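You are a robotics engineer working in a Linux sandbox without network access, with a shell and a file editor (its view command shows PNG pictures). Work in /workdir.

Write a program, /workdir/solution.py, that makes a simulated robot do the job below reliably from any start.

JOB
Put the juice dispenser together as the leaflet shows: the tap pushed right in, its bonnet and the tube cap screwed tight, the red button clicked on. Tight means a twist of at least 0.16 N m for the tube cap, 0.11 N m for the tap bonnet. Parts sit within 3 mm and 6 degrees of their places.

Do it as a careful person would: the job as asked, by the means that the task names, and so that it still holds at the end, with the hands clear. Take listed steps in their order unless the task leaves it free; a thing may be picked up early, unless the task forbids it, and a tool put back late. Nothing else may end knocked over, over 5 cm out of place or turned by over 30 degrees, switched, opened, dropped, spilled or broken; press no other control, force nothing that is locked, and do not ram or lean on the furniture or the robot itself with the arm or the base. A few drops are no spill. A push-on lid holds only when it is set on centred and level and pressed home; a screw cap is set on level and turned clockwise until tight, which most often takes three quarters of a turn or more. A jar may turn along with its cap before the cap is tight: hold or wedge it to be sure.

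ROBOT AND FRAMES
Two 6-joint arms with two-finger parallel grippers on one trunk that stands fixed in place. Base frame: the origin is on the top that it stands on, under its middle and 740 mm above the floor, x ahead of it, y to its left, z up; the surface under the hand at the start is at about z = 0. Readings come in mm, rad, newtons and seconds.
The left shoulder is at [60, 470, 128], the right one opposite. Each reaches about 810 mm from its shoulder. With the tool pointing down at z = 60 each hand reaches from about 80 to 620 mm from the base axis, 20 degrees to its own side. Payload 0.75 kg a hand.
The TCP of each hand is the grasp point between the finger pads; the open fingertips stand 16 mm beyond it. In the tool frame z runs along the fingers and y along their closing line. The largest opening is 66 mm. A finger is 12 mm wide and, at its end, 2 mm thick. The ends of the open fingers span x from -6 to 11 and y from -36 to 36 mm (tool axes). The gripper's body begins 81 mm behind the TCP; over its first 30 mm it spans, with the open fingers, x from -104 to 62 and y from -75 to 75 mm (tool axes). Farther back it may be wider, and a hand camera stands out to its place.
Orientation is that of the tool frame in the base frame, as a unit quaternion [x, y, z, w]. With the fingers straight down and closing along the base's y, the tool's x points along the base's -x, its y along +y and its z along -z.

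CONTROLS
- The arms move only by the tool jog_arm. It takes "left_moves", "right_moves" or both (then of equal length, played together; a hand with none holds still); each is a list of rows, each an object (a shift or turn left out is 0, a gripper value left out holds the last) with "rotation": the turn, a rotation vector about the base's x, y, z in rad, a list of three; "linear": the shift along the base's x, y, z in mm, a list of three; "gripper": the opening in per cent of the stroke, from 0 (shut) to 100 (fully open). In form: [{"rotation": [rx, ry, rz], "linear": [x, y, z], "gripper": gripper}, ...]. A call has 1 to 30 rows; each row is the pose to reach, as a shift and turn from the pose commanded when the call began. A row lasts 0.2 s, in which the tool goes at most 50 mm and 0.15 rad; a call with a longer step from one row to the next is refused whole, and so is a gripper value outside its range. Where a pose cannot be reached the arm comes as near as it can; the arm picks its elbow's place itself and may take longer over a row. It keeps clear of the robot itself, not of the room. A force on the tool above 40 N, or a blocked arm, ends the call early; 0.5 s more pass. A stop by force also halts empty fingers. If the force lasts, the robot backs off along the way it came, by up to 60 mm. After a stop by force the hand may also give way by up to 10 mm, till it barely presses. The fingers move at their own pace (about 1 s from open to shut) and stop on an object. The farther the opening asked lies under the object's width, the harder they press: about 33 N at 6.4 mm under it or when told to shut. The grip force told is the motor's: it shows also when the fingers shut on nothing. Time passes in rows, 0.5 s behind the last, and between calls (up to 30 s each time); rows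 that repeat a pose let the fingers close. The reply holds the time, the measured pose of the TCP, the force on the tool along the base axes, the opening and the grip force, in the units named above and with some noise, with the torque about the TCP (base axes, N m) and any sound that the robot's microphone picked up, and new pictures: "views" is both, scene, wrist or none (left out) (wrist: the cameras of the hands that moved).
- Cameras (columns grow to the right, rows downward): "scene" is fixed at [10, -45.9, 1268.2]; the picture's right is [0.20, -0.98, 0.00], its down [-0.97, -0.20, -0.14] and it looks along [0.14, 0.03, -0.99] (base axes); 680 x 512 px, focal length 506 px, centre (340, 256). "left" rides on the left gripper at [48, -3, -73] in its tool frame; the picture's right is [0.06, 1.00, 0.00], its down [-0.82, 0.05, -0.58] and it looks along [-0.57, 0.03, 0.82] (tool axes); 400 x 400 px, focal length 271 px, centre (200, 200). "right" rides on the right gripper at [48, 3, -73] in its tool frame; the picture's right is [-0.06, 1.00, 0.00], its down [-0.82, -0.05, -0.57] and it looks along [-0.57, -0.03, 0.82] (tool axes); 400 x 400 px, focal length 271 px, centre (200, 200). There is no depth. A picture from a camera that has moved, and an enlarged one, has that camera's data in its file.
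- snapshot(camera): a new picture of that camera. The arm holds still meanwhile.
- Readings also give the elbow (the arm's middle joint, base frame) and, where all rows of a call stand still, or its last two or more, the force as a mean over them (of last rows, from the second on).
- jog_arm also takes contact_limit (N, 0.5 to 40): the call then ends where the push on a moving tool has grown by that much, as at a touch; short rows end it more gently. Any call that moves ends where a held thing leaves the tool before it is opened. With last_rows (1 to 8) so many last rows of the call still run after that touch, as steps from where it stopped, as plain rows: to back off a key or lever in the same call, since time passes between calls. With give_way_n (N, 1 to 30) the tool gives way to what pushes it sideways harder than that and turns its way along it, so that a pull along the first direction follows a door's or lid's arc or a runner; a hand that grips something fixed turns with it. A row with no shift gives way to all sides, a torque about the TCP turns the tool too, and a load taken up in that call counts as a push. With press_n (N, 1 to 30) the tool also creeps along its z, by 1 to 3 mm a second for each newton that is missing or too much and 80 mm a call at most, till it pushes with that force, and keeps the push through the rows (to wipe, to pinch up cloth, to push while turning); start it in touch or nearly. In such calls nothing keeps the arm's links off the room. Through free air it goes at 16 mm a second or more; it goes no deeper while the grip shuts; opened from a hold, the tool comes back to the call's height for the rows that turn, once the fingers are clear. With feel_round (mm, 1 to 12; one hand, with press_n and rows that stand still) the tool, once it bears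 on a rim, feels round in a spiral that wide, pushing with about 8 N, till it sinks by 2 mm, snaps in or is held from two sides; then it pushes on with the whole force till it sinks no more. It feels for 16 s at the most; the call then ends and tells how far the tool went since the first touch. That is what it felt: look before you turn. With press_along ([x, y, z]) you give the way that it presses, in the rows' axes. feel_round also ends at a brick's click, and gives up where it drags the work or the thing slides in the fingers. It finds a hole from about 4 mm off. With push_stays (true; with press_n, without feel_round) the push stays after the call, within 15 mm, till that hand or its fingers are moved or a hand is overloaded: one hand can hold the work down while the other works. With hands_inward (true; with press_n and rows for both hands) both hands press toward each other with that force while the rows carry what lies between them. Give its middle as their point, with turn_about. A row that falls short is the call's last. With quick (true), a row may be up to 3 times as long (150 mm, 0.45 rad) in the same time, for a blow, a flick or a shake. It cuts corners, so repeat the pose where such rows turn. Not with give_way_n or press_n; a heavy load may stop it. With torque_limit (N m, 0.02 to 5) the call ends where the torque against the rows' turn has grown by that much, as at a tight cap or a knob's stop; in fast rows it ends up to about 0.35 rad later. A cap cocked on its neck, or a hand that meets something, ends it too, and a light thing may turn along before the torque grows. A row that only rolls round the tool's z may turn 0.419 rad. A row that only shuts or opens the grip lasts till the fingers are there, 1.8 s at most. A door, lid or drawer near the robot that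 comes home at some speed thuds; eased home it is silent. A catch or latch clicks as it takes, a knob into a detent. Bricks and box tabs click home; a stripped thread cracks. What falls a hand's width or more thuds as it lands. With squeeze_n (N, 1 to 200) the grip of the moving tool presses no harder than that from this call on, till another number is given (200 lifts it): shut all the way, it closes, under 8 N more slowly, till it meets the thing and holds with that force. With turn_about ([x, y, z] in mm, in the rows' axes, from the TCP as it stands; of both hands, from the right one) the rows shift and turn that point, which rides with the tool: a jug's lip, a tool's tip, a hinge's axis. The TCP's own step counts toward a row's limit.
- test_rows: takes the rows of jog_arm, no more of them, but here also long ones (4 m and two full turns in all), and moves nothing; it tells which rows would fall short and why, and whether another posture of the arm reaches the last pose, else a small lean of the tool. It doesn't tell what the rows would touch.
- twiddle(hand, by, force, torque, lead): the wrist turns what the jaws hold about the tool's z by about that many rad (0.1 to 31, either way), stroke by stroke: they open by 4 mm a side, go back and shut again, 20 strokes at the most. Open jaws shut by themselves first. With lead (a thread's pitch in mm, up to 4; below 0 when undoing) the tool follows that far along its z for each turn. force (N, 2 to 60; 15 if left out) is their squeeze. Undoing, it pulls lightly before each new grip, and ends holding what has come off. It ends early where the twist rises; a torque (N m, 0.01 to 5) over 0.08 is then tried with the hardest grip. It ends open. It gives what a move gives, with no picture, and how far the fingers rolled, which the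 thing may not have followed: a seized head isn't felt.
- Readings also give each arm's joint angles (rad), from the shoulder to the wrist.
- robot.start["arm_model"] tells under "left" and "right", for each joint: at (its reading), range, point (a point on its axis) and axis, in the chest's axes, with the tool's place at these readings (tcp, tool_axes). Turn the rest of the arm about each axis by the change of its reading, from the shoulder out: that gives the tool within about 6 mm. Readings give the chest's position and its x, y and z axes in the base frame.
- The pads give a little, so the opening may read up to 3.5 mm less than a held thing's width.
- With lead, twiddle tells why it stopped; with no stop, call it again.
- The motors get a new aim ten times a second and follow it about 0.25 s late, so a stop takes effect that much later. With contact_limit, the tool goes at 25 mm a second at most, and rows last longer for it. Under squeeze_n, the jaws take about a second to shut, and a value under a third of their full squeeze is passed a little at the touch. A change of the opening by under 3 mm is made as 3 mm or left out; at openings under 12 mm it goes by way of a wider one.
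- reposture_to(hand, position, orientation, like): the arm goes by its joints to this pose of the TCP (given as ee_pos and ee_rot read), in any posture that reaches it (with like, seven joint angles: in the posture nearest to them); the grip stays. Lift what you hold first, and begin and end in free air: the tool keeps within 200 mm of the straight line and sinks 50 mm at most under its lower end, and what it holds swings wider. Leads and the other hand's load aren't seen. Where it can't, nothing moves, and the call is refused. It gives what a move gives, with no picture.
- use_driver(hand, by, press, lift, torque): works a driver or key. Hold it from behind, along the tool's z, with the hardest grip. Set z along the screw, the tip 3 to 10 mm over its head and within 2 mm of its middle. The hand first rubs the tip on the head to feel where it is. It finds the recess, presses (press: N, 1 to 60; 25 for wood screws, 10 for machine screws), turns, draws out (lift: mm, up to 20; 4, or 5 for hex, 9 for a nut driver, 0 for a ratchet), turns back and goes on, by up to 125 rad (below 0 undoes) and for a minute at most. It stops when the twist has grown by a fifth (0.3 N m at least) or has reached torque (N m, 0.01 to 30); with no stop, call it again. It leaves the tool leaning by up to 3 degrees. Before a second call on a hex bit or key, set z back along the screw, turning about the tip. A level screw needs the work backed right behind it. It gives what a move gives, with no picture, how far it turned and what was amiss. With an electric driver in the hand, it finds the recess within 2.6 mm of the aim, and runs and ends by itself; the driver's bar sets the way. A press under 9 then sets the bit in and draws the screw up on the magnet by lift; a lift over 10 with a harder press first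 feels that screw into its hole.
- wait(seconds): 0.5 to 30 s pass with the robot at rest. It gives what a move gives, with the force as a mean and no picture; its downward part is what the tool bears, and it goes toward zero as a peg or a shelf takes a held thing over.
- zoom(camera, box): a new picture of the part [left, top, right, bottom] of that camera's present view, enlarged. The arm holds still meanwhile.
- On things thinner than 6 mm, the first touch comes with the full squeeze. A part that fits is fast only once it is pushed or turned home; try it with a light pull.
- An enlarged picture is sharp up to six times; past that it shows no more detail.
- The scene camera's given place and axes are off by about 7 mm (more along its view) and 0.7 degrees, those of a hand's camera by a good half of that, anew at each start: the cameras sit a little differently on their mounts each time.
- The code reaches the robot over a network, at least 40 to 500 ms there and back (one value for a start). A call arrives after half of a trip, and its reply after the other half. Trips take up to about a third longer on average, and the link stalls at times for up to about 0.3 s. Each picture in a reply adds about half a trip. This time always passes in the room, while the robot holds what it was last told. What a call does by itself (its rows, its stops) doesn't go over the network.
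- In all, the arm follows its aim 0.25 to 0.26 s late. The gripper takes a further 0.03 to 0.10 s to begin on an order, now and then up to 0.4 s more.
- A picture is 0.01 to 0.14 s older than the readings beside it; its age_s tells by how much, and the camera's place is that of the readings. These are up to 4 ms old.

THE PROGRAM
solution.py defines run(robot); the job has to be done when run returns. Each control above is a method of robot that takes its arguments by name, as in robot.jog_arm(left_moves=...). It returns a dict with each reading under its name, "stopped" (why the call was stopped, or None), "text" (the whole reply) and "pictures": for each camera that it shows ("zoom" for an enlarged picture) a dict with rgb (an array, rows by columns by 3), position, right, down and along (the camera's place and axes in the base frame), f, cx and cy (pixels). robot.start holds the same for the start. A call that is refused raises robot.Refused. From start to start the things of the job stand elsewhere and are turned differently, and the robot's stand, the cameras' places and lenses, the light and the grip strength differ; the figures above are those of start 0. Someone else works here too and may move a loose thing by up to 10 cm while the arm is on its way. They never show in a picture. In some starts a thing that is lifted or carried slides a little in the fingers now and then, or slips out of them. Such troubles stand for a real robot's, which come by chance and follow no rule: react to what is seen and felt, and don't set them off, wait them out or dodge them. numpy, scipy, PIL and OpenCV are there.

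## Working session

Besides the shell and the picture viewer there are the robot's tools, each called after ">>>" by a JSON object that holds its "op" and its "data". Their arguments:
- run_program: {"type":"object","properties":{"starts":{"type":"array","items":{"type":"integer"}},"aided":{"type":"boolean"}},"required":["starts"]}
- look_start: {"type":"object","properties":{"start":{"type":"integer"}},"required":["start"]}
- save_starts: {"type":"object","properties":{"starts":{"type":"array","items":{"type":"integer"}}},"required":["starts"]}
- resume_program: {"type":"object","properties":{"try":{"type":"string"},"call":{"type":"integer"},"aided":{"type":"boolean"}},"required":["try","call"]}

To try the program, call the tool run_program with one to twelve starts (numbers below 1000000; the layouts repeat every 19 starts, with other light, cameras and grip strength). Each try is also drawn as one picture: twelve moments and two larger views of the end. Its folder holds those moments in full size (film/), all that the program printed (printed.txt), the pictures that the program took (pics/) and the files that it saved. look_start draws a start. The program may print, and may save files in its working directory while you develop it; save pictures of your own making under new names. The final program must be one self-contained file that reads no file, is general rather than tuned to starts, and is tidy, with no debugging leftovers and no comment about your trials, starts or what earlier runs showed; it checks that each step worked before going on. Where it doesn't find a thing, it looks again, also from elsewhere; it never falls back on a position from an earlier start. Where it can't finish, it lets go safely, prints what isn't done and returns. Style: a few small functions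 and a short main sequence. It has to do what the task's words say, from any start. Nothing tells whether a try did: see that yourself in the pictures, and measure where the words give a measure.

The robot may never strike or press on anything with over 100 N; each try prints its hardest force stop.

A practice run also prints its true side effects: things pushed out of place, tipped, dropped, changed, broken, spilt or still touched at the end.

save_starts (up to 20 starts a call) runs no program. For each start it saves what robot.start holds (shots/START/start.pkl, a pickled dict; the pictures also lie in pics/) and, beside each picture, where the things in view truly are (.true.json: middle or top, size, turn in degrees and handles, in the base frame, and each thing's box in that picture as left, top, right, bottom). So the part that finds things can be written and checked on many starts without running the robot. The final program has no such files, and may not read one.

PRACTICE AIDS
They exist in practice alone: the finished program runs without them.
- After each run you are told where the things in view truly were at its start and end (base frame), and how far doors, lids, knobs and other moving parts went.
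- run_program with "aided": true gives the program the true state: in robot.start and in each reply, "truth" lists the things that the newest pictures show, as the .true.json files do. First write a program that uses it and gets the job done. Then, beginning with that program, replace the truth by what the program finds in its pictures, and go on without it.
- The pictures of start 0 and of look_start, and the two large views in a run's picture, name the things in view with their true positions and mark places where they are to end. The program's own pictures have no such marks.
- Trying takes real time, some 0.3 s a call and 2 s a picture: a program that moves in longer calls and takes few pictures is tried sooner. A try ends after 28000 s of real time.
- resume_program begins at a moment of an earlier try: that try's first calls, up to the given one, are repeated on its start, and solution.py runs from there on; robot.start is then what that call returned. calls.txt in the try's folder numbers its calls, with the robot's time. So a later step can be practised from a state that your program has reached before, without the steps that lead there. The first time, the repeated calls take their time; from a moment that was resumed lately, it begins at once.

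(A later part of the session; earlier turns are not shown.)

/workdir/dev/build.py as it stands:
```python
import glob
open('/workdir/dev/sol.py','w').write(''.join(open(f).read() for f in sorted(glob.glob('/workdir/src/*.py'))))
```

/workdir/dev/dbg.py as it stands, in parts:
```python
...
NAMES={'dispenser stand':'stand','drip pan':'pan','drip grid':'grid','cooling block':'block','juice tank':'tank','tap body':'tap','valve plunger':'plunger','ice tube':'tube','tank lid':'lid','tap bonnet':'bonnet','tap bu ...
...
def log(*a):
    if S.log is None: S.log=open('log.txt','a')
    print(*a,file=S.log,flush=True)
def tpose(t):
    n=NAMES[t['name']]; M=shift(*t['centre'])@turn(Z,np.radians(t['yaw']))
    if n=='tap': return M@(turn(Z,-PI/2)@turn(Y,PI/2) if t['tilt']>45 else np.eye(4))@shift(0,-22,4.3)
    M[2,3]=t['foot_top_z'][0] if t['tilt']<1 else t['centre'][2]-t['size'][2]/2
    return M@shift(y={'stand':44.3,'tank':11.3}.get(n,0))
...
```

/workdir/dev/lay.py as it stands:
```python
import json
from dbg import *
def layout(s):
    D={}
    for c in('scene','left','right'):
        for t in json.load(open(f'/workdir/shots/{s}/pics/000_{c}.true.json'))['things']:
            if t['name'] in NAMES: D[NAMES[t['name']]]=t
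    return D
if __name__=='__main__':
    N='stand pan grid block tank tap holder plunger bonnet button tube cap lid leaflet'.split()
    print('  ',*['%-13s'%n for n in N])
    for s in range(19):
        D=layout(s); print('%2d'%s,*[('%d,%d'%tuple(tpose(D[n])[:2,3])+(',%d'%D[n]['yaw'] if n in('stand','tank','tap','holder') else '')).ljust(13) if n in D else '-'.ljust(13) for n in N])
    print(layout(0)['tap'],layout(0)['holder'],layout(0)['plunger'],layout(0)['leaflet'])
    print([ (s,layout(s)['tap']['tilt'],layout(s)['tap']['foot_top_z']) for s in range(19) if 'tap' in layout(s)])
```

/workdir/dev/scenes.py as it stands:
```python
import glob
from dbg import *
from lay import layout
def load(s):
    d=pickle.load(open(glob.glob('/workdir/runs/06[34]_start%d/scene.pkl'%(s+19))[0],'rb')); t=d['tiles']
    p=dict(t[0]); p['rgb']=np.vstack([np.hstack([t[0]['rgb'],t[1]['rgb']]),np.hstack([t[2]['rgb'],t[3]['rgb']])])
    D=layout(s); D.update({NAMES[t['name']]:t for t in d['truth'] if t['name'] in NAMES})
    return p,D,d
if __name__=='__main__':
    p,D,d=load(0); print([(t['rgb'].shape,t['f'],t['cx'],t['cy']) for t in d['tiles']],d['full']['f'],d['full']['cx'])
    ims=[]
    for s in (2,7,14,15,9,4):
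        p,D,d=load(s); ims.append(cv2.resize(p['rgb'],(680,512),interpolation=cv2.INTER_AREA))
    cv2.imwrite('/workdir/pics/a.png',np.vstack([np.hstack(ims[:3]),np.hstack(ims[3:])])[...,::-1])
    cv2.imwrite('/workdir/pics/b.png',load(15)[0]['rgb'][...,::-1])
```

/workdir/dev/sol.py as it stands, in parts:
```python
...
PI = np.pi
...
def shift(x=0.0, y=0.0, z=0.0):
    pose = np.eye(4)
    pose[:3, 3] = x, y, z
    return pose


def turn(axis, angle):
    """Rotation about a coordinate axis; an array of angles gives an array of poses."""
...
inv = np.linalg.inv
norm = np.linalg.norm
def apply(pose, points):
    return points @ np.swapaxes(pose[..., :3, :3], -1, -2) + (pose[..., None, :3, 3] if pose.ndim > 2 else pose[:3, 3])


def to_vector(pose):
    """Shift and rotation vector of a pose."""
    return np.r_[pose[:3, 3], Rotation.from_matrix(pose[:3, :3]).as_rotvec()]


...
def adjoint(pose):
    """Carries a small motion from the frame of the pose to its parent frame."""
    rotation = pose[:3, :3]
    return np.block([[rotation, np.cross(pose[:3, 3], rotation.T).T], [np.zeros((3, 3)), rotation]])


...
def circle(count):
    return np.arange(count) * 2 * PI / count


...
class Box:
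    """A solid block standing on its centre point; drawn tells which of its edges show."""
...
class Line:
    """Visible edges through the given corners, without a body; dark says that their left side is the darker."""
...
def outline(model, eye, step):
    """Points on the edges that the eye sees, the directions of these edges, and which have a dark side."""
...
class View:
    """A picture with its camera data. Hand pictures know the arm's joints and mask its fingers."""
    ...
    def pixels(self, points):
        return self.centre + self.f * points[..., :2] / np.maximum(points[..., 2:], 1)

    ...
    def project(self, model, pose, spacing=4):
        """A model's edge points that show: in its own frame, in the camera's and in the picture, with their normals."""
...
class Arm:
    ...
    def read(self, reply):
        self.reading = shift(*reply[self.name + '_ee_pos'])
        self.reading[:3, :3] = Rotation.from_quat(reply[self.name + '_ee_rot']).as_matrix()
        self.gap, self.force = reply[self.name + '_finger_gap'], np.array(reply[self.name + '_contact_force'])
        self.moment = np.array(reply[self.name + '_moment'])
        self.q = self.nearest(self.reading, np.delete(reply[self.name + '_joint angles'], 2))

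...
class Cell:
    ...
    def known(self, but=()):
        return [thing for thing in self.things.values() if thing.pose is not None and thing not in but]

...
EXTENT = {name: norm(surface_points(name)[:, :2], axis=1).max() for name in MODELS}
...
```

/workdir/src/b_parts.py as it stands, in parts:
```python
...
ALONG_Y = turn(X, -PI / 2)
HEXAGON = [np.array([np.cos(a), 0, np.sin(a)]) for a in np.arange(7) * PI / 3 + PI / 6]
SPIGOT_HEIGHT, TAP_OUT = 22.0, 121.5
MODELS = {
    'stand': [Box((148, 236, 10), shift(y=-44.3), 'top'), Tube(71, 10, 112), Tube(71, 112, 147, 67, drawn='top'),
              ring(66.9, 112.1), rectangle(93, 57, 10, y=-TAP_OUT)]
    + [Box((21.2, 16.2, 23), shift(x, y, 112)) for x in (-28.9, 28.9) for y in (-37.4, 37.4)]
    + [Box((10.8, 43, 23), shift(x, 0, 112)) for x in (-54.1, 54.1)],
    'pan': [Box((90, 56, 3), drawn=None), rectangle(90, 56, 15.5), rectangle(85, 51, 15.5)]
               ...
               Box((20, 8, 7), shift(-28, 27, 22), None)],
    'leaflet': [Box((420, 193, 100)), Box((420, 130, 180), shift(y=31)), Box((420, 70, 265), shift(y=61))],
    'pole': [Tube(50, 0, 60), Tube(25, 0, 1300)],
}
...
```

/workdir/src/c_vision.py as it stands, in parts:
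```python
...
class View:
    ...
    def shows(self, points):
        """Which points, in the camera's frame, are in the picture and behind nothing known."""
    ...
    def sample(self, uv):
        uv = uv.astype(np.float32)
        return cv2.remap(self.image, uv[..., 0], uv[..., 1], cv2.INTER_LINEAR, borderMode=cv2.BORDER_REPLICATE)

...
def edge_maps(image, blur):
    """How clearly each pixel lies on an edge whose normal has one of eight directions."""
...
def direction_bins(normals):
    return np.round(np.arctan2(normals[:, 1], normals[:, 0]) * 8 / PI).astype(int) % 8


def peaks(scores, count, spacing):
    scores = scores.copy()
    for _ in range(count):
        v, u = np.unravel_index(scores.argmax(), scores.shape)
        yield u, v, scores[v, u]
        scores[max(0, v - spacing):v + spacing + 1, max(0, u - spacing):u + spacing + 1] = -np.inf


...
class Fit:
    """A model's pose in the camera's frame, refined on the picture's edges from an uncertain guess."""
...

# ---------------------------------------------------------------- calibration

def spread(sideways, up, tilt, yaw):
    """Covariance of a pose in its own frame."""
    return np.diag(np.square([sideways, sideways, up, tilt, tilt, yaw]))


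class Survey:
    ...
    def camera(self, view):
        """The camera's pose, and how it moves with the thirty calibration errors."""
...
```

View /workdir/pics/a.png

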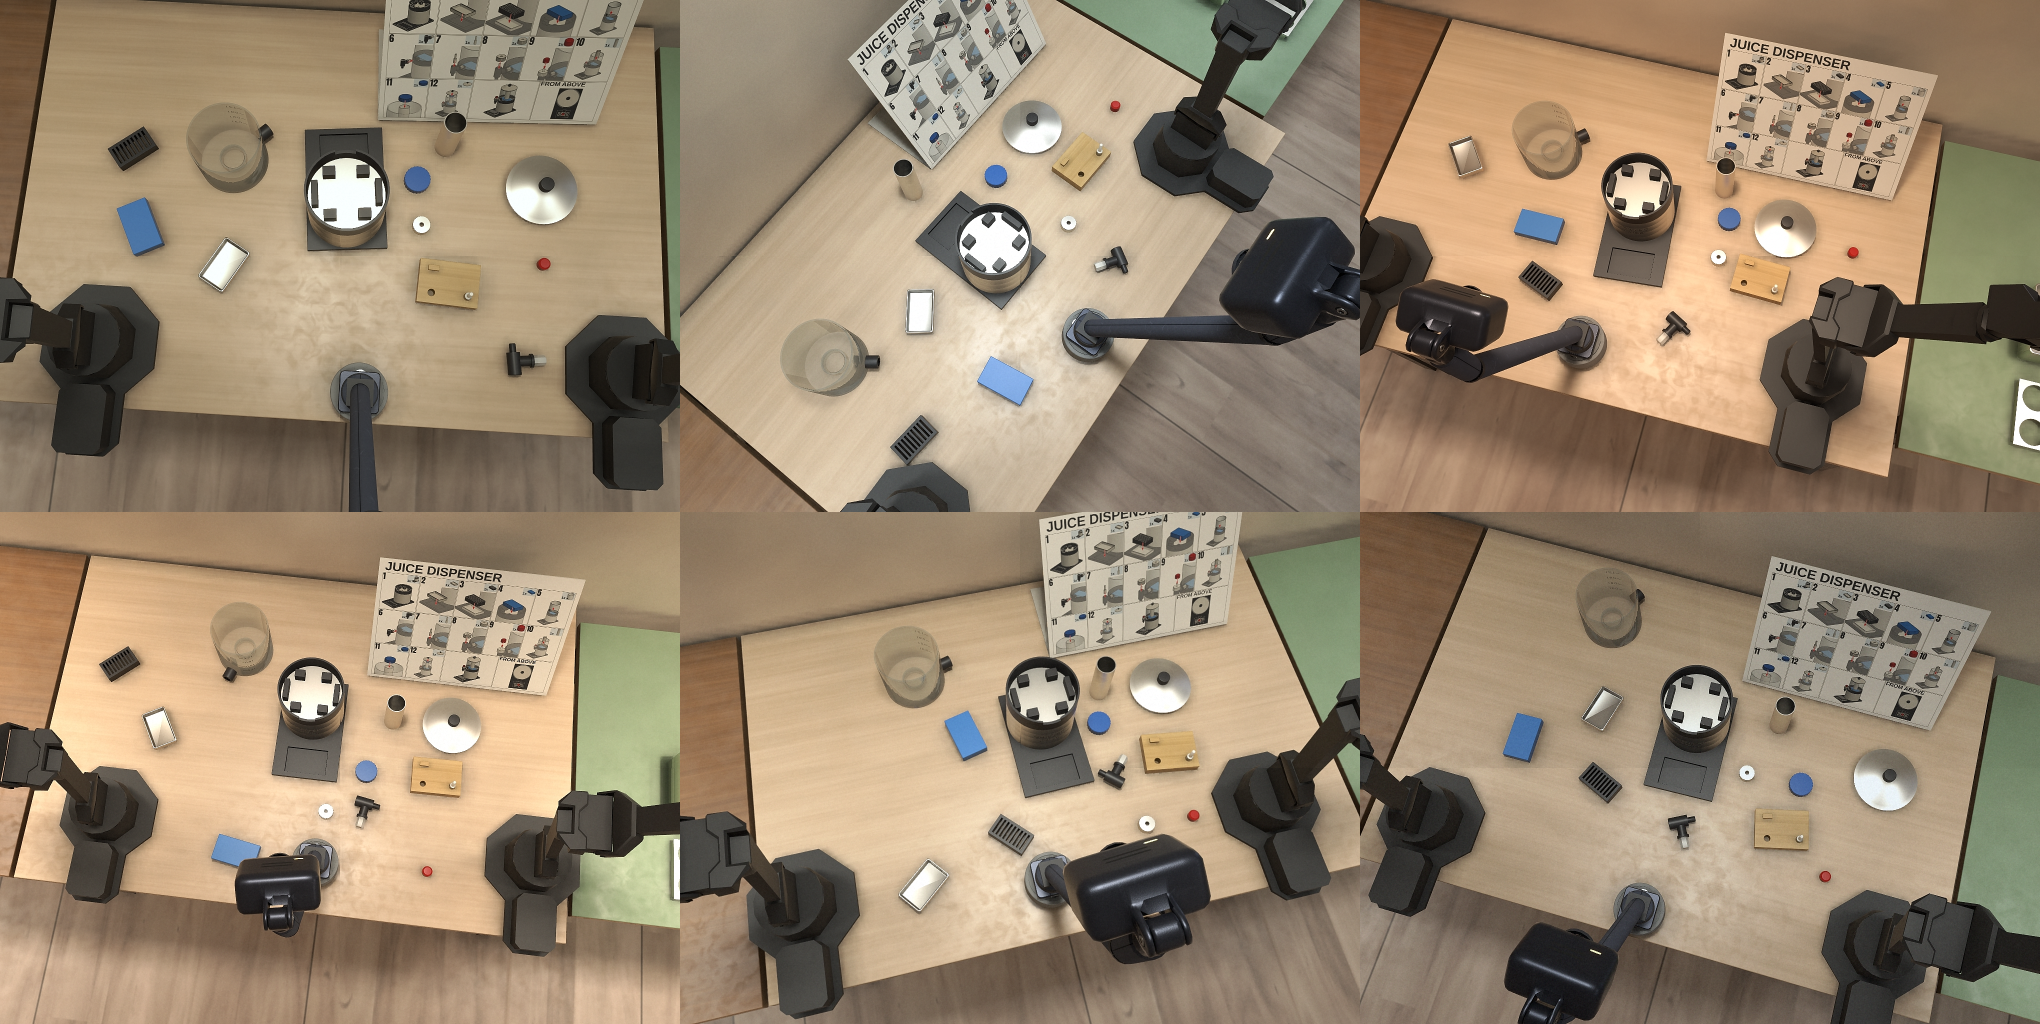

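View /workdir/pics/b.png

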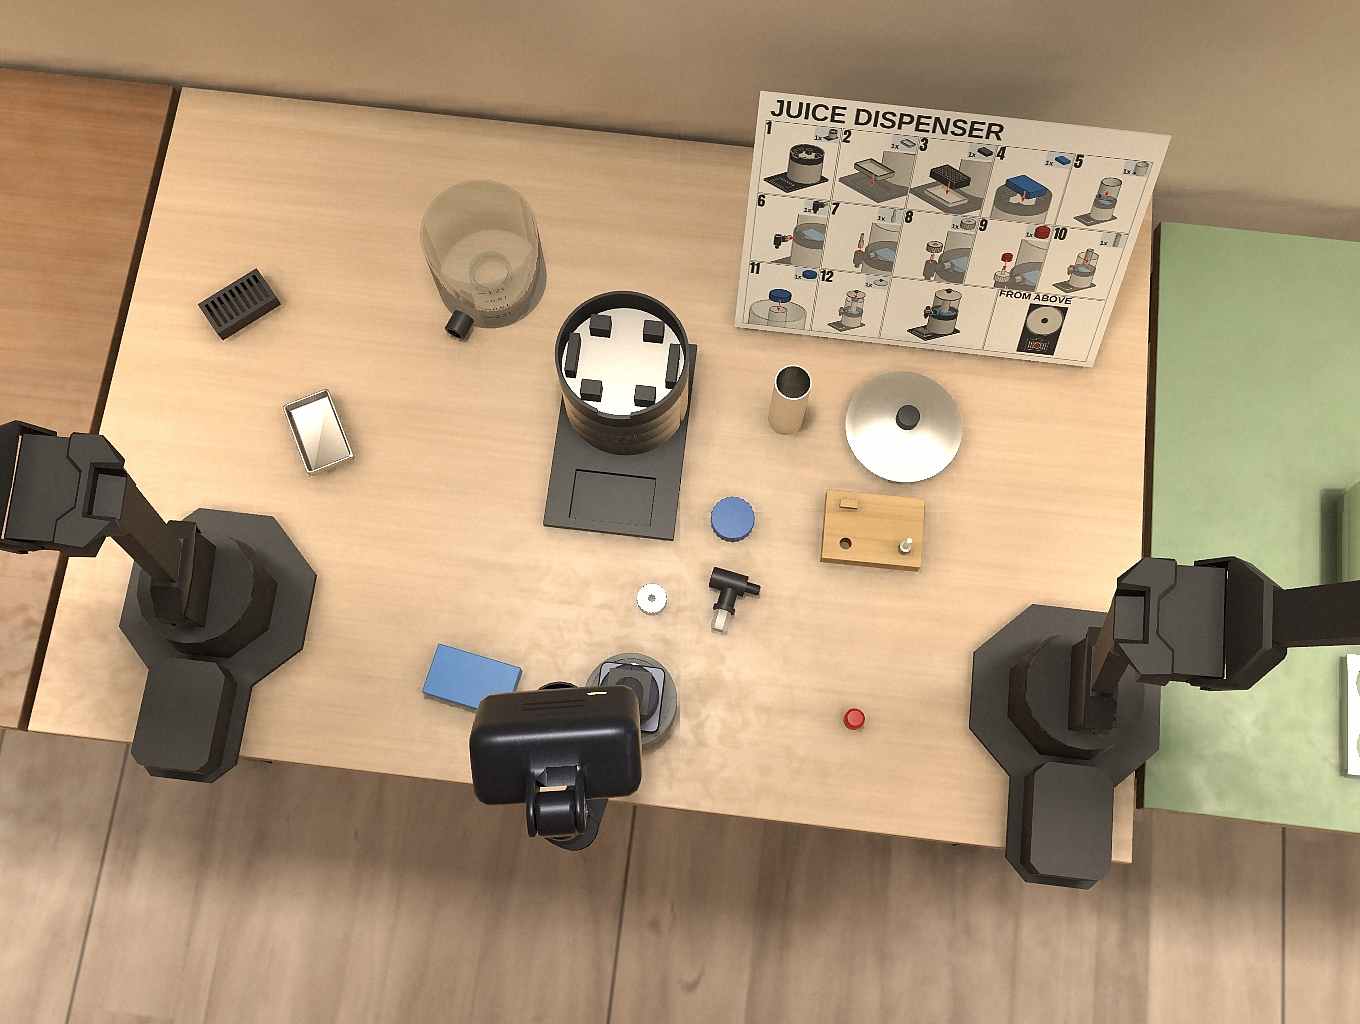

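```bash
cd /workdir/dev; cat > t8.py <<'E'
from scenes import *
ims=[]
for s in (15,7,4,9):
    p,D,d=load(s); v=View(p); im=p['rgb'].copy(); into=inv(v.mount); M=tpose(D['leaflet']); print(D['leaflet'])
    for top,col in((38,(255,0,0)),(96,(0,0,255))):
        P=apply(into@M,np.array([(-210,-96.5,0),(210,-96.5,0),(210,top,265),(-210,top,265.)])); cv2.polylines(im,[v.pixels(P).astype(np.int32)],True,col,1)
    for n in('holder','cap','lid'):
        own,pts,uv,_,_=v.project(MODELS[n],into@tpose(D[n]))
        for u in uv.astype(int): cv2.circle(im,tuple(u),1,(0,255,0),-1)
    c=v.pixels(apply(into@M,np.array([0,-100,50.]))).astype(int); c=np.clip(c,(350,300),(1010,724)); ims.append(im[c[1]-300:c[1]+300,c[0]-350:c[0]+350])
cv2.imwrite('/workdir/pics/a.png',np.vstack([np.hstack(ims[:2]),np.hstack(ims[2:])])[...,::-1])
# colours
for n,pt in(('block',(0,0,21)),('cap',(0,0,16)),('button',(0,0,16)),('grid',(0,0,21)),('bonnet',(10,0,15)),('holder',(10,5,22)),('lid',(40,0,18)),('lid',(0,0,46)),('tube',(0,0,120)),('pan',(0,0,3)),('stand',(0,0,112)),('stand',(0,-121,10)),('leaflet',(0,-60,70)),('tank',(0,0,40))):
    out=[]
    for s in range(19):
        p,D,d=load(s); v=View(p); into=inv(v.mount)
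        g=np.stack(np.meshgrid(np.arange(100,600,20.),np.arange(-500,500,20.),[0]),-1).reshape(-1,3); u=v.pixels(apply(into,g)).astype(int); u=u[(u>0).all(1)&(u<v.size).all(1)]
        table=np.median(p['rgb'][u[:,1],u[:,0]],0)
        if n not in D: continue
        # offset from the cap's blob
        rgb=p['rgb'].astype(float); uc=v.pixels(apply(into@tpose(D['cap']),np.array([0,0,16.]))); m=(rgb[...,2]>1.4*rgb[...,0]+5); yy,xx=np.nonzero(m); k=np.hypot(xx-uc[0],yy-uc[1])<45; off=np.array([xx[k].mean(),yy[k].mean()])-uc
        u=(v.pixels(apply(into@tpose(D[n]),np.array(pt,float)))+off).astype(int); t=np.log((np.median(rgb[u[1]-2:u[1]+3,u[0]-2:u[0]+3].reshape(-1,3),0)+8)/(table+8)); out.append((t[1],t[2]-t[0],t[0]-t[1]))
    print(n,pt,'G,B-R,R-G pct 0/15/50/85/100\n',np.round(np.percentile(out,[0,15,50,85,100],axis=0).T,2).tolist())
E
python3 t8.py
```

```text
{'name': 'leaflet', 'centre': [550.0, -274.0, 133.0], 'size': [420.0, 193.0, 265.0], 'yaw': -90.0, 'tilt': 0, 'foot_top_z': [0.0, 265.0], 'box': [0, 179, 264, 400]}
{'name': 'leaflet', 'centre': [575.0, -320.0, 133.0], 'size': [420.0, 193.0, 265.0], 'yaw': -92.0, 'tilt': 0, 'foot_top_z': [0.0, 265.0], 'box': [55, 160, 400, 393]}Traceback (most recent call last):
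  File "/workdir/dev/t8.py", line 4, in <module>
    p,D,d=load(s); v=View(p); im=p['rgb'].copy(); into=inv(v.mount); M=tpose(D['leaflet']); print(D['leaflet'])
                                                                             ~^^^^^^^^^^^
KeyError: 'leaflet'
```

View /workdir/pics/a.png

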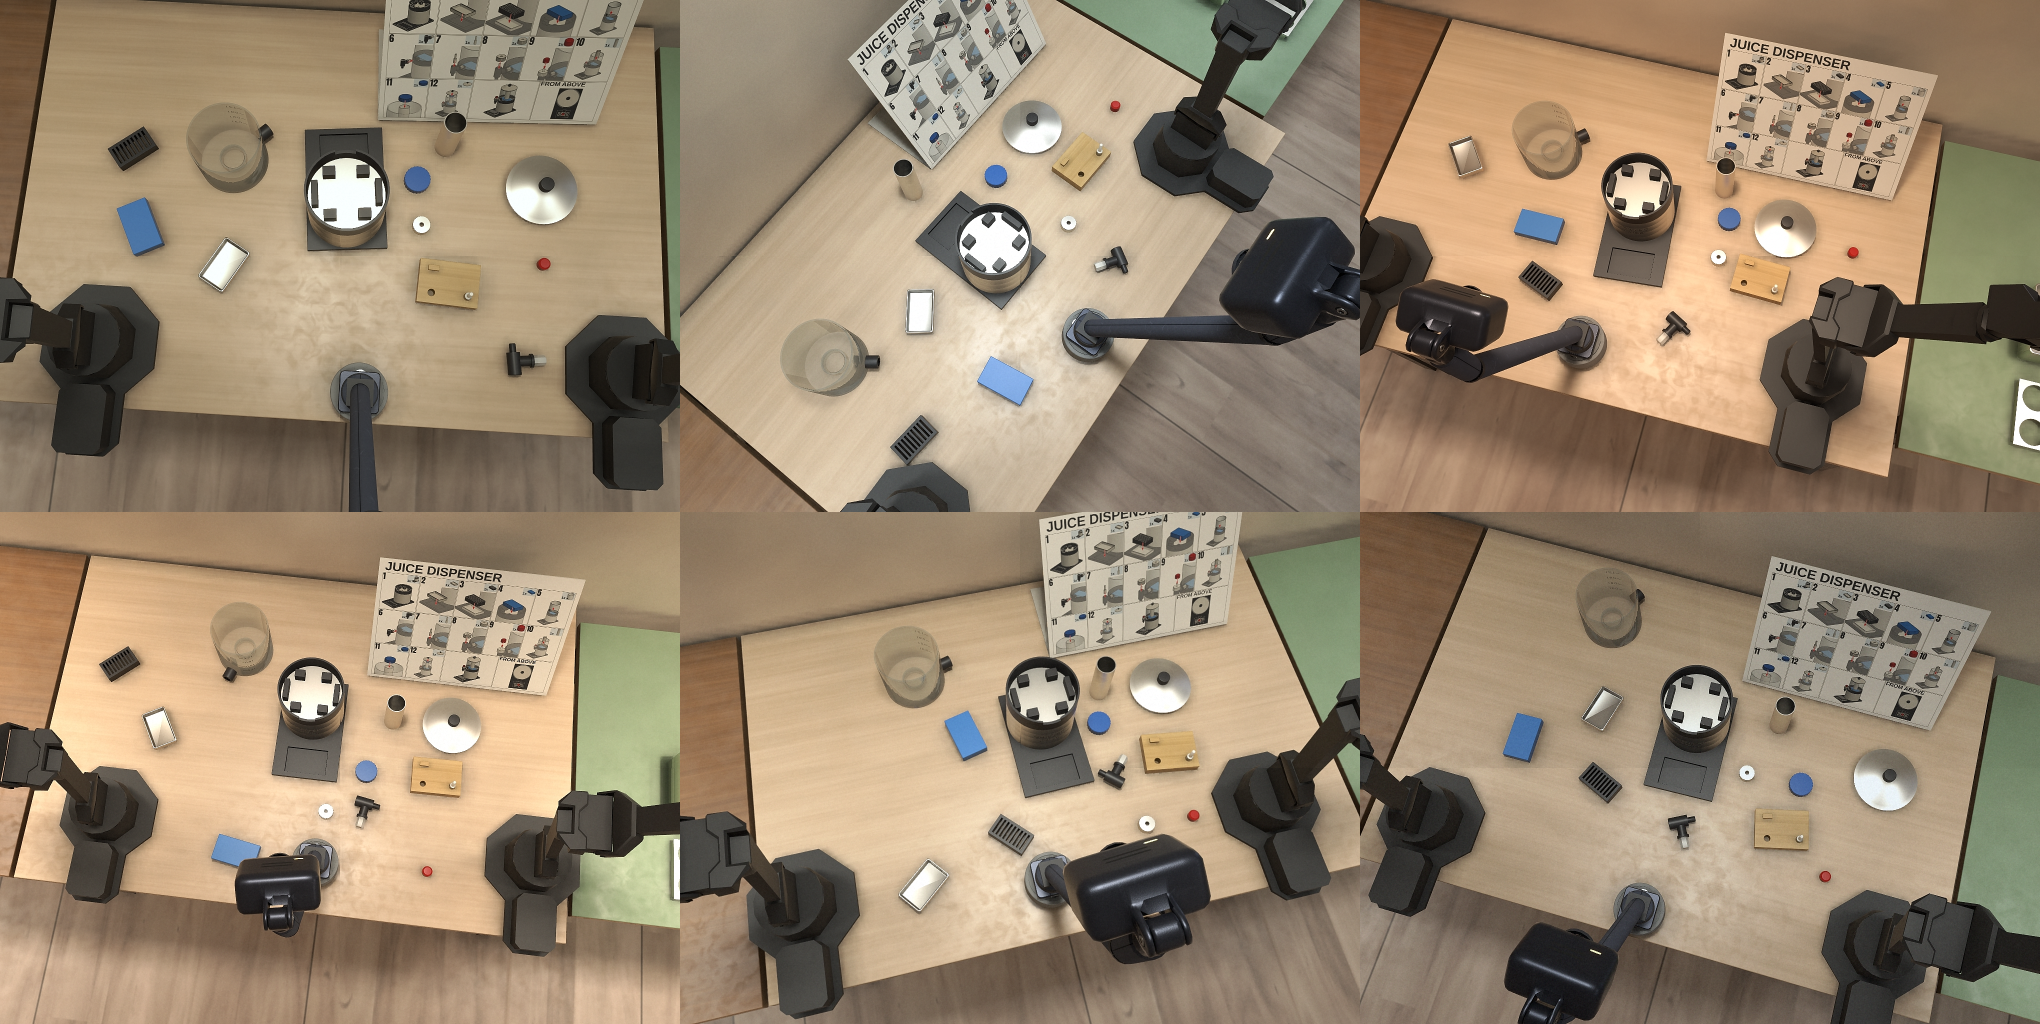

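```bash
cd /workdir/dev; python3 - <<'E'
s=open('lay.py').read()
s=s.replace("    return D\n","""    for n,k,c,yaw in(('leaflet',0,(629,-338,133),-91),('leaflet',4,(629,-280,133),-90),('tap button',2,(250,-328,8),0),('valve plunger',9,(180,-340,35),0)):
        if k==s: D[NAMES[n]]=dict(name=n,centre=list(c),yaw=yaw,tilt=0,foot_top_z=[10 if k==9 else 0,0],size=[0,0,0])
    return D
""",1)
open('lay.py','w').write(s)
E
python3 t8.py | tail -28
```

```text
block (0, 0, 21) G,B-R,R-G pct 0/15/50/85/100
 [[-0.79, -0.28, -0.26, -0.22, -0.05], [0.28, 0.99, 1.09, 1.2, 1.26], [-0.68, -0.63, -0.57, -0.48, -0.12]]
cap (0, 0, 16) G,B-R,R-G pct 0/15/50/85/100
 [[-0.48, -0.43, -0.39, -0.28, -0.18], [0.73, 0.89, 1.1, 1.2, 1.27], [-0.6, -0.57, -0.49, -0.38, -0.28]]
button (0, 0, 16) G,B-R,R-G pct 0/15/50/85/100
 [[-1.43, -1.12, -0.87, -0.63, -0.31], [-1.05, -0.98, -0.7, -0.38, 0.06], [-0.0, 0.52, 0.81, 1.05, 1.09]]
grid (0, 0, 21) G,B-R,R-G pct 0/15/50/85/100
 [[-3.1, -1.7, -1.15, -0.82, -0.41], [0.01, 0.09, 0.2, 0.27, 0.29], [-0.11, -0.11, -0.08, -0.02, 0.04]]
bonnet (10, 0, 15) G,B-R,R-G pct 0/15/50/85/100
 [[0.07, 0.17, 0.29, 0.37, 0.47], [0.2, 0.22, 0.31, 0.4, 0.5], [-0.22, -0.18, -0.13, -0.1, -0.08]]
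holder (10, 5, 22) G,B-R,R-G pct 0/15/50/85/100
 [[-1.06, -0.07, -0.03, 0.0, 0.01], [-0.28, -0.27, -0.21, -0.17, 0.11], [-0.04, 0.04, 0.05, 0.07, 0.07]]
lid (40, 0, 18) G,B-R,R-G pct 0/15/50/85/100
 [[-1.53, -0.38, -0.22, 0.17, 0.45], [0.07, 0.1, 0.13, 0.2, 0.39], [-0.18, -0.1, -0.06, -0.04, -0.03]]
lid (0, 0, 46) G,B-R,R-G pct 0/15/50/85/100
 [[-1.19, -0.95, -0.9, -0.78, -0.74], [0.21, 0.22, 0.23, 0.27, 0.28], [-0.12, -0.11, -0.09, -0.09, -0.08]]
tube (0, 0, 120) G,B-R,R-G pct 0/15/50/85/100
 [[-1.64, -1.58, -1.33, -1.07, -0.93], [0.04, 0.07, 0.12, 0.16, 0.19], [-0.11, -0.08, -0.07, -0.03, -0.03]]
pan (0, 0, 3) G,B-R,R-G pct 0/15/50/85/100
 [[-0.26, -0.23, 0.12, 0.31, 0.48], [0.12, 0.14, 0.22, 0.34, 0.4], [-0.18, -0.13, -0.1, -0.07, -0.03]]
stand (0, 0, 112) G,B-R,R-G pct 0/15/50/85/100
 [[-0.3, -0.11, 0.16, 0.3, 0.48], [0.13, 0.17, 0.2, 0.27, 0.37], [-0.19, -0.13, -0.09, -0.07, -0.06]]
stand (0, -121, 10) G,B-R,R-G pct 0/15/50/85/100
 [[-1.63, -0.93, -0.73, -0.58, -0.52], [0.15, 0.24, 0.26, 0.27, 0.29], [-0.12, -0.12, -0.11, -0.09, -0.07]]
leaflet (0, -60, 70) G,B-R,R-G pct 0/15/50/85/100
 [[0.02, 0.02, 0.05, 0.09, 0.16], [0.15, 0.16, 0.17, 0.19, 0.2], [-0.1, -0.09, -0.08, -0.07, -0.06]]
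tank (0, 0, 40) G,B-R,R-G pct 0/15/50/85/100
 [[-0.36, -0.29, -0.24, -0.18, -0.13], [-0.01, 0.0, 0.01, 0.11, 0.12], [-0.09, -0.08, -0.02, -0.01, -0.0]]
```

View /workdir/pics/a.png

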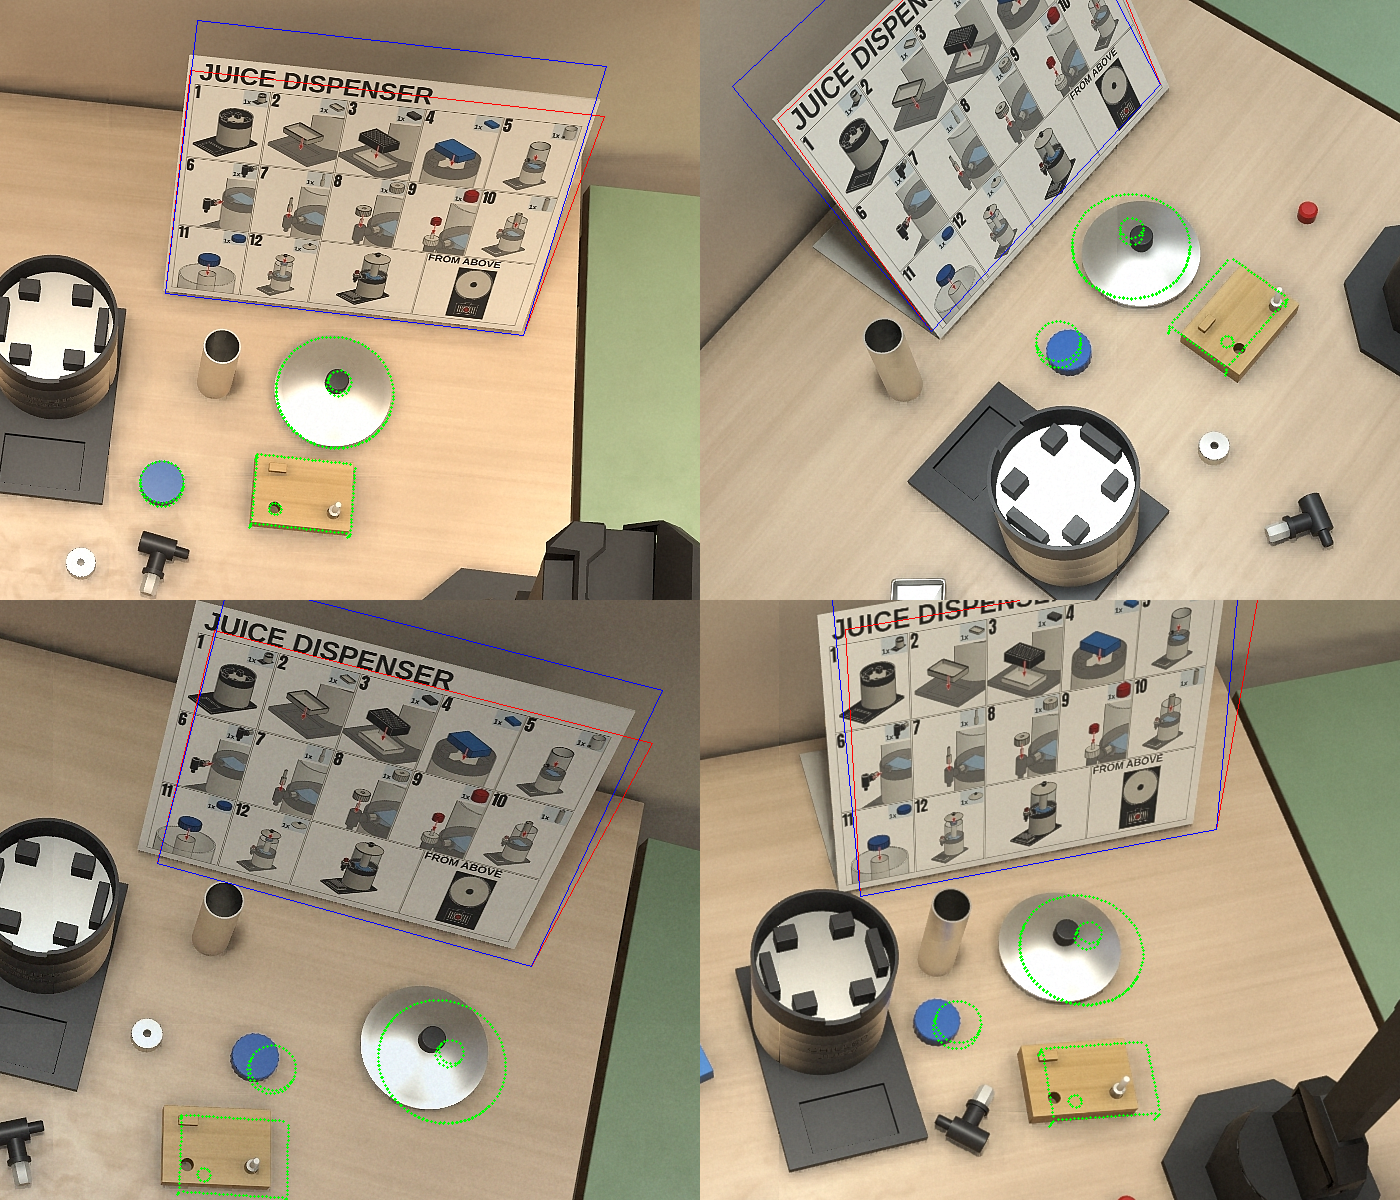

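```bash
cd /workdir; python3 - <<'E'
s=open('src/b_parts.py').read()
s=s.replace("""    'leaflet': [Box((420, 193, 100)), Box((420, 130, 180), shift(y=31)), Box((420, 70, 265), shift(y=61))],
""","""    'leaflet': [Box((420, 4, 306), LEANING @ shift(y=2), None), Box((420, 130, 100), shift(y=31), None),
                Line(apply(LEANING, np.array([(-210, 0, 200), (-210, 0, 0), (210, 0, 0), (210, 0, 200)])))],
""")
s=s.replace("HEXAGON =","LEANING = shift(y=-96.5) @ turn(X, -PI / 6)\nHEXAGON =")
s+='''

def dots(width, depth, z, y=0.0, count=4):
    u, v = np.meshgrid(np.linspace(-0.5, 0.5, count), np.linspace(-0.5, 0.5, count))
    return np.c_[width * u.ravel(), depth * v.ravel() + y, np.full(u.size, z)]


# What is looked for on the table, in this order: into how many turns it is tried, and where it shows which colour.
LOOKS = {
    'stand': (circle(90), {'dark': dots(125, 60, 10, -TAP_OUT), 'pale': dots(70, 40, 112)}),
    'leaflet': (np.radians(np.arange(-110, -69)), {'pale': apply(LEANING @ turn(X, PI / 2), dots(400, 80, 0, 50, 6))}),
    'lid': ([0], {'dark': dots(12, 12, 46), 'grey': dots(80, 80, 15, count=2)}),
    'block': (circle(48)[:24], {'blue': dots(82, 44, 21)}),
    'holder': (circle(60), {'wood': dots(96, 66, 22), 'dark': dots(3, 3, 22, -21, 2) + (-30, 0, 0)}),
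    'tank': (circle(48), {'dark': dots(12, 10, 30, -77)}),
    'grid': (circle(48)[:24], {'dark': dots(70, 36, 21)}),
    'pan': (circle(48)[:24], {'grey': dots(66, 32, 3)}),
    'cap': ([0], {'blue': dots(26, 26, 16)}),
    'tube': ([0], {'dark': dots(20, 20, 120)}),
    'tap': (circle(36), {'dark': np.array([(-9, 0, -12), (-9, 0, 4), (-9, 0, 18), (-8, 18, 0), (-4, 0, -26)]),
                         'grey': np.array([(-7, 41, 0), (-7, 49, 0)])}),
    'button': ([0], {'red': dots(10, 10, 16)}),
    'bonnet': ([0], {'pale': dots(15, 15, 15, count=2)}),
}
# How a thing lies on the table, where it does not stand on its foot.
LYING = {'tap': shift(z=12.2) @ turn(Y, PI / 2)}
'''
open('src/b_parts.py','w').write(s)
s=open('src/c_vision.py').read()
s=s.replace('''# ---------------------------------------------------------------- calibration
''','''# ---------------------------------------------------------------- searching the table

TABLE = np.array([(-90, -620), (720, 620)])


def colour_maps(rgb, table):
    """How clearly each pixel has each colour, judged against the colour of the table."""
    r, g, b = np.moveaxis(np.log((rgb + np.float32(8)) / np.float32(table + 8)), -1, 0)
    grey = np.minimum(2 * (b - r) - 0.14, 0.7 - (b - r))
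    cues = {'blue': b - r - 0.6, 'red': r - g - 0.35, 'dark': np.minimum(-g - 0.45, 0.6 - np.abs(b - r)),
            'grey': np.minimum(grey, g + 0.55), 'pale': np.minimum(grey, g + 0.2), 'wood': np.minimum(2 * (r - b) - 0.18, g + 0.4)}
    return {name: np.clip(0.5 + 4 * cue, 0, 1) for name, cue in cues.items()}


class Overhead:
    """A view redrawn from straight above, in layers for the heights at which a thing's edges lie."""
    CELL, STOREY = 2.0, 16.0

    def __init__(self, view, camera):
        self.view, self.camera, self.layers = view, camera, {}
        self.ground = np.stack(np.meshgrid(*(np.arange(*span, self.CELL) for span in TABLE.T)), -1)
        rgb, seen = self.redraw(view.rgb, 0)
        self.table, self.middle = np.median(rgb[seen], axis=0), self.ground[seen].mean(0)

    def redraw(self, image, z):
        points = apply(inv(self.camera), np.pad(self.ground, ((0, 0), (0, 0), (0, 1)), constant_values=z))
        uv = self.view.pixels(points).astype(np.float32)
        seen = cv2.remap(1 - self.view.mask, uv, None, cv2.INTER_NEAREST) > 0
        return cv2.remap(image, uv, None, cv2.INTER_LINEAR, borderMode=cv2.BORDER_REPLICATE), seen

    def layer(self, storey):
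        if storey not in self.layers:
            image, seen = self.redraw(self.view.image, storey * self.STOREY)
            maps = {**dict(enumerate(edge_maps(image, 1.0))), **colour_maps((image / 16) ** 2 - 8, self.table)}
            self.layers[storey] = {key: np.pad(plane * seen, 130) for key, plane in maps.items()}
        return self.layers[storey]

    def gather(self, keys, points):
        """For each spot of the table the mean of the named maps at these offsets from it."""
        rows, columns = self.ground.shape[:2]
        storeys = np.round(points[:, Z] / self.STOREY).astype(int)
        slant = (self.camera[:2, 3] - self.middle) / self.camera[Z, 3]
        cells = np.round((points[:, :2] + np.outer(storeys * self.STOREY - points[:, Z], slant)) / self.CELL).astype(int) + 130
        total = np.zeros((rows, columns), np.float32)
        for key, storey, (u, v) in zip(keys, storeys, cells):
            total += self.layer(storey)[key][v:v + rows, u:u + columns]
        return total / len(points)

    def candidates(self, name, allowed):
        """The likeliest poses of a thing on the allowed spots."""
        (yaws, colours), scores = LOOKS[name], []
        poses = turn(Z, np.array(yaws, float)) @ LYING.get(name, np.eye(4))
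        for pose in poses:
            eye = apply(inv(shift(*self.middle) @ pose), self.camera[:3, 3])
            points, ways, _ = outline(MODELS[name], eye, 3 + EXTENT[name] / 12)
            points, ways = apply(pose, points), ways @ pose[:3, :3].T
            level = np.abs(ways[:, Z]) < 0.9
            edges = self.gather(direction_bins(ways[level, 1::-1] * (1, -1)), points[level])
            tint = np.mean([self.gather([colour] * len(at), apply(pose, at)) for colour, at in colours.items()], axis=0)
            scores.append(edges * (0.3 + tint) * allowed)
        scores = np.array(scores)
        return [shift(*self.ground[v, u]) @ poses[scores[:, v, u].argmax()] for u, v, _ in peaks(scores.max(0), 4, 8)]

    def tint(self, name, pose):
        """How well the colours fit a thing at this pose."""
        shares = []
        for colour, at in LOOKS[name][1].items():
            image = self.view.sample(self.view.pixels(apply(inv(self.camera) @ pose, at))[None])
            shares.append(colour_maps((image / 16) ** 2 - 8, self.table)[colour].mean())
        return np.mean(shares)


# ---------------------------------------------------------------- calibration
''')
open('src/c_vision.py','w').write(s)
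E
cd dev; python3 build.py; cat > t9.py <<'E'
import sys
from scenes import *
def search(view,cam,ov,name,known):
    allowed=np.ones(ov.ground.shape[:2],bool); g=np.pad(ov.ground,((0,0),(0,0),(0,1)),constant_values=5)
    into=inv(cam); view.blockers=[(MODELS[n],into@p) for n,p in known.items()]
    allowed=view.shows(apply(into,g.reshape(-1,3))).reshape(allowed.shape) if name not in('tube',) else allowed
    out=[]
    for pose in ov.candidates(name,allowed):
        c=adjoint(inv(LYING.get(name,np.eye(4)))); cov=c@spread(3,3,.015,.06)@c.T
        fit=Fit(view,MODELS[name],into@pose,cov,5); W=cam@fit.pose; out.append((fit.score,ov.tint(name,W),W,fit.count))
    return out
R={}
for s in range(int(sys.argv[1]),19,2):
    p,D,d=load(s)
    if len(sys.argv)>2: p=pickle.load(open(f'/workdir/shots/{s}/start.pkl','rb'))['pictures']['scene']
    v=View(p); t=time.time(); ov=Overhead(v,v.mount); known={}; line=[]
    for n in LOOKS:
        C=search(v,v.mount,ov,n,known); T=tpose(D[n]); m=[a*(.3+b) for a,b,_,_ in C]; k=int(np.argmax(m)); known[n]=C[k][2]
        good=[norm(c[2][:2,3]-T[:2,3])<45 for c in C]; sym={1:1e-9,24:PI}.get(len(LOOKS[n][0]),2*PI)
        dy=(to_vector(C[k][2]@inv(T))[5]+sym/2)%sym-sym/2
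        R.setdefault(n,[]).append((s,good[k] and abs(dy)<.2,round(C[k][0],2),round(float(C[k][1]),2),round(float(max([x for x,g in zip(m,good) if not g] or [0])),2),round(float(m[k]),2),k))
    print(s,round(time.time()-t,1),end='; ')
print()
for n,r in R.items(): print(n,'bad',[x for x in r if not x[1]],'| min score %.2f tint %.2f merit %.2f; best false %.2f; rank %d'%(*[min(x[i] for x in r if x[1]) for i in(2,3,5)],max(x[4] for x in r),max(x[6] for x in r)))
E
export OMP_NUM_THREADS=1; python3 t9.py 0 > /tmp/a0 & python3 t9.py 1 > /tmp/a1; wait; cat /tmp/a0 /tmp/a1
```

```text
0 11.1; 2 10.2; 4 10.0; 6 10.5; 8 10.5; 10 10.6; 12 10.4; 14 10.0; 16 10.1; 18 10.1; 
stand bad [(16, np.False_, 0.58, 0.78, 0.63, 0.63, 0)] | min score 0.60 tint 0.56 merit 0.51; best false 0.63; rank 0
leaflet bad [(6, np.False_, 0.58, 0.72, 0.59, 0.59, 2), (10, np.False_, 0.61, 0.98, 0.78, 0.78, 1), (16, np.False_, 0.53, 0.85, 0.61, 0.61, 0)] | min score 0.75 tint 0.67 merit 0.82; best false 0.79; rank 2
lid bad [(16, np.False_, 0.34, 0.72, 0.35, 0.35, 2)] | min score 0.51 tint 0.87 merit 0.60; best false 0.40; rank 2
block bad [(16, np.False_, 0.67, 1.0, 0.87, 0.87, 0)] | min score 0.61 tint 0.69 merit 0.60; best false 0.87; rank 0
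holder bad [(16, np.False_, 0.38, 0.81, 0.33, 0.42, 0)] | min score 0.47 tint 0.65 merit 0.49; best false 0.45; rank 0
tank bad [(14, np.False_, 0.51, 1.0, 0.36, 0.66, 0), (16, np.False_, 0.37, 1.0, 0.48, 0.48, 0)] | min score 0.33 tint 0.84 merit 0.43; best false 0.48; rank 1
grid bad [(16, np.False_, 0.77, 1.0, 1.0, 1.0, 0)] | min score 0.78 tint 0.96 merit 1.01; best false 1.00; rank 0
pan bad [(16, np.False_, 0.56, 0.84, 0.64, 0.64, 0)] | min score 0.58 tint 0.97 merit 0.75; best false 0.69; rank 0
cap bad [(16, np.False_, 0.63, 0.81, 0.7, 0.7, 0)] | min score 0.79 tint 1.00 merit 1.03; best false 0.70; rank 0
tube bad [(16, np.False_, 0.52, 1.0, 0.68, 0.68, 0)] | min score 0.59 tint 1.00 merit 0.77; best false 0.68; rank 0
tap bad [(8, np.False_, 0.41, 0.75, 0.43, 0.43, 3), (16, np.False_, 0.66, 0.99, 0.85, 0.85, 0)] | min score 0.39 tint 0.60 merit 0.51; best false 0.85; rank 3
button bad [(6, np.False_, 0.5, 0.12, 0.21, 0.21, 0)] | min score 0.46 tint 0.72 merit 0.47; best false 0.26; rank 0
bonnet bad [] | min score 0.56 tint 1.00 merit 0.73; best false 0.60; rank 0
1 10.3; 3 10.8; 5 10.4; 7 9.7; 9 10.4; 11 10.3; 13 10.3; 15 10.5; 17 10.4; 
stand bad [] | min score 0.66 tint 0.62 merit 0.67; best false 0.37; rank 0
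leaflet bad [] | min score 0.74 tint 0.63 merit 0.77; best false 0.84; rank 0
lid bad [] | min score 0.30 tint 0.75 merit 0.31; best false 0.32; rank 0
block bad [] | min score 0.69 tint 0.88 merit 0.81; best false 0.46; rank 0
holder bad [(11, np.False_, 0.39, 0.5, 0.31, 0.31, 3), (13, np.False_, 0.44, 0.5, 0.35, 0.35, 2)] | min score 0.65 tint 0.43 merit 0.47; best false 0.38; rank 3
tank bad [] | min score 0.41 tint 0.77 merit 0.52; best false 0.34; rank 0
grid bad [(11, np.False_, 0.26, 1.0, 0.34, 0.34, 1)] | min score 0.66 tint 0.15 merit 0.29; best false 0.62; rank 1
pan bad [] | min score 0.51 tint 0.98 merit 0.67; best false 0.45; rank 0
cap bad [] | min score 0.85 tint 1.00 merit 1.11; best false 0.39; rank 0
tube bad [(13, np.False_, 0.59, 0.9, 0.7, 0.7, 3)] | min score 0.61 tint 1.00 merit 0.79; best false 0.74; rank 3
tap bad [] | min score 0.43 tint 0.70 merit 0.55; best false 0.59; rank 3
button bad [] | min score 0.76 tint 0.66 merit 0.87; best false 0.24; rank 0
bonnet bad [] | min score 0.63 tint 1.00 merit 0.82; best false 0.54; rank 0
```

```bash
cd /workdir/dev; cat > t10.py <<'E'
import sys
from scenes import *
ims=[]
for s in eval(sys.argv[1]):
    p,D,d=load(s); v=View(p); im=p['rgb'].copy(); into=inv(v.mount)
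    for n in D:
        if n=='plunger': continue
        for u in v.project(MODELS[n],into@tpose(D[n]))[2].astype(int): cv2.circle(im,tuple(u),1,(0,255,0),-1)
    ims.append(cv2.resize(im,(906,682),interpolation=cv2.INTER_AREA)); print(s,np.round(p['position']),p['f'])
cv2.imwrite('/workdir/pics/a.png',np.vstack([np.hstack(ims[:2]),np.hstack(ims[2:])])[...,::-1])
E
python3 t10.py 16,6,11,13
```

```text
16 [-584. -914. 1532.] 1406.7
6 [-165. -497.  873.] 1047.5
11 [-441. -962. 1548.] 1406.7
13 [-341. -939. 1542.] 1406.7
```

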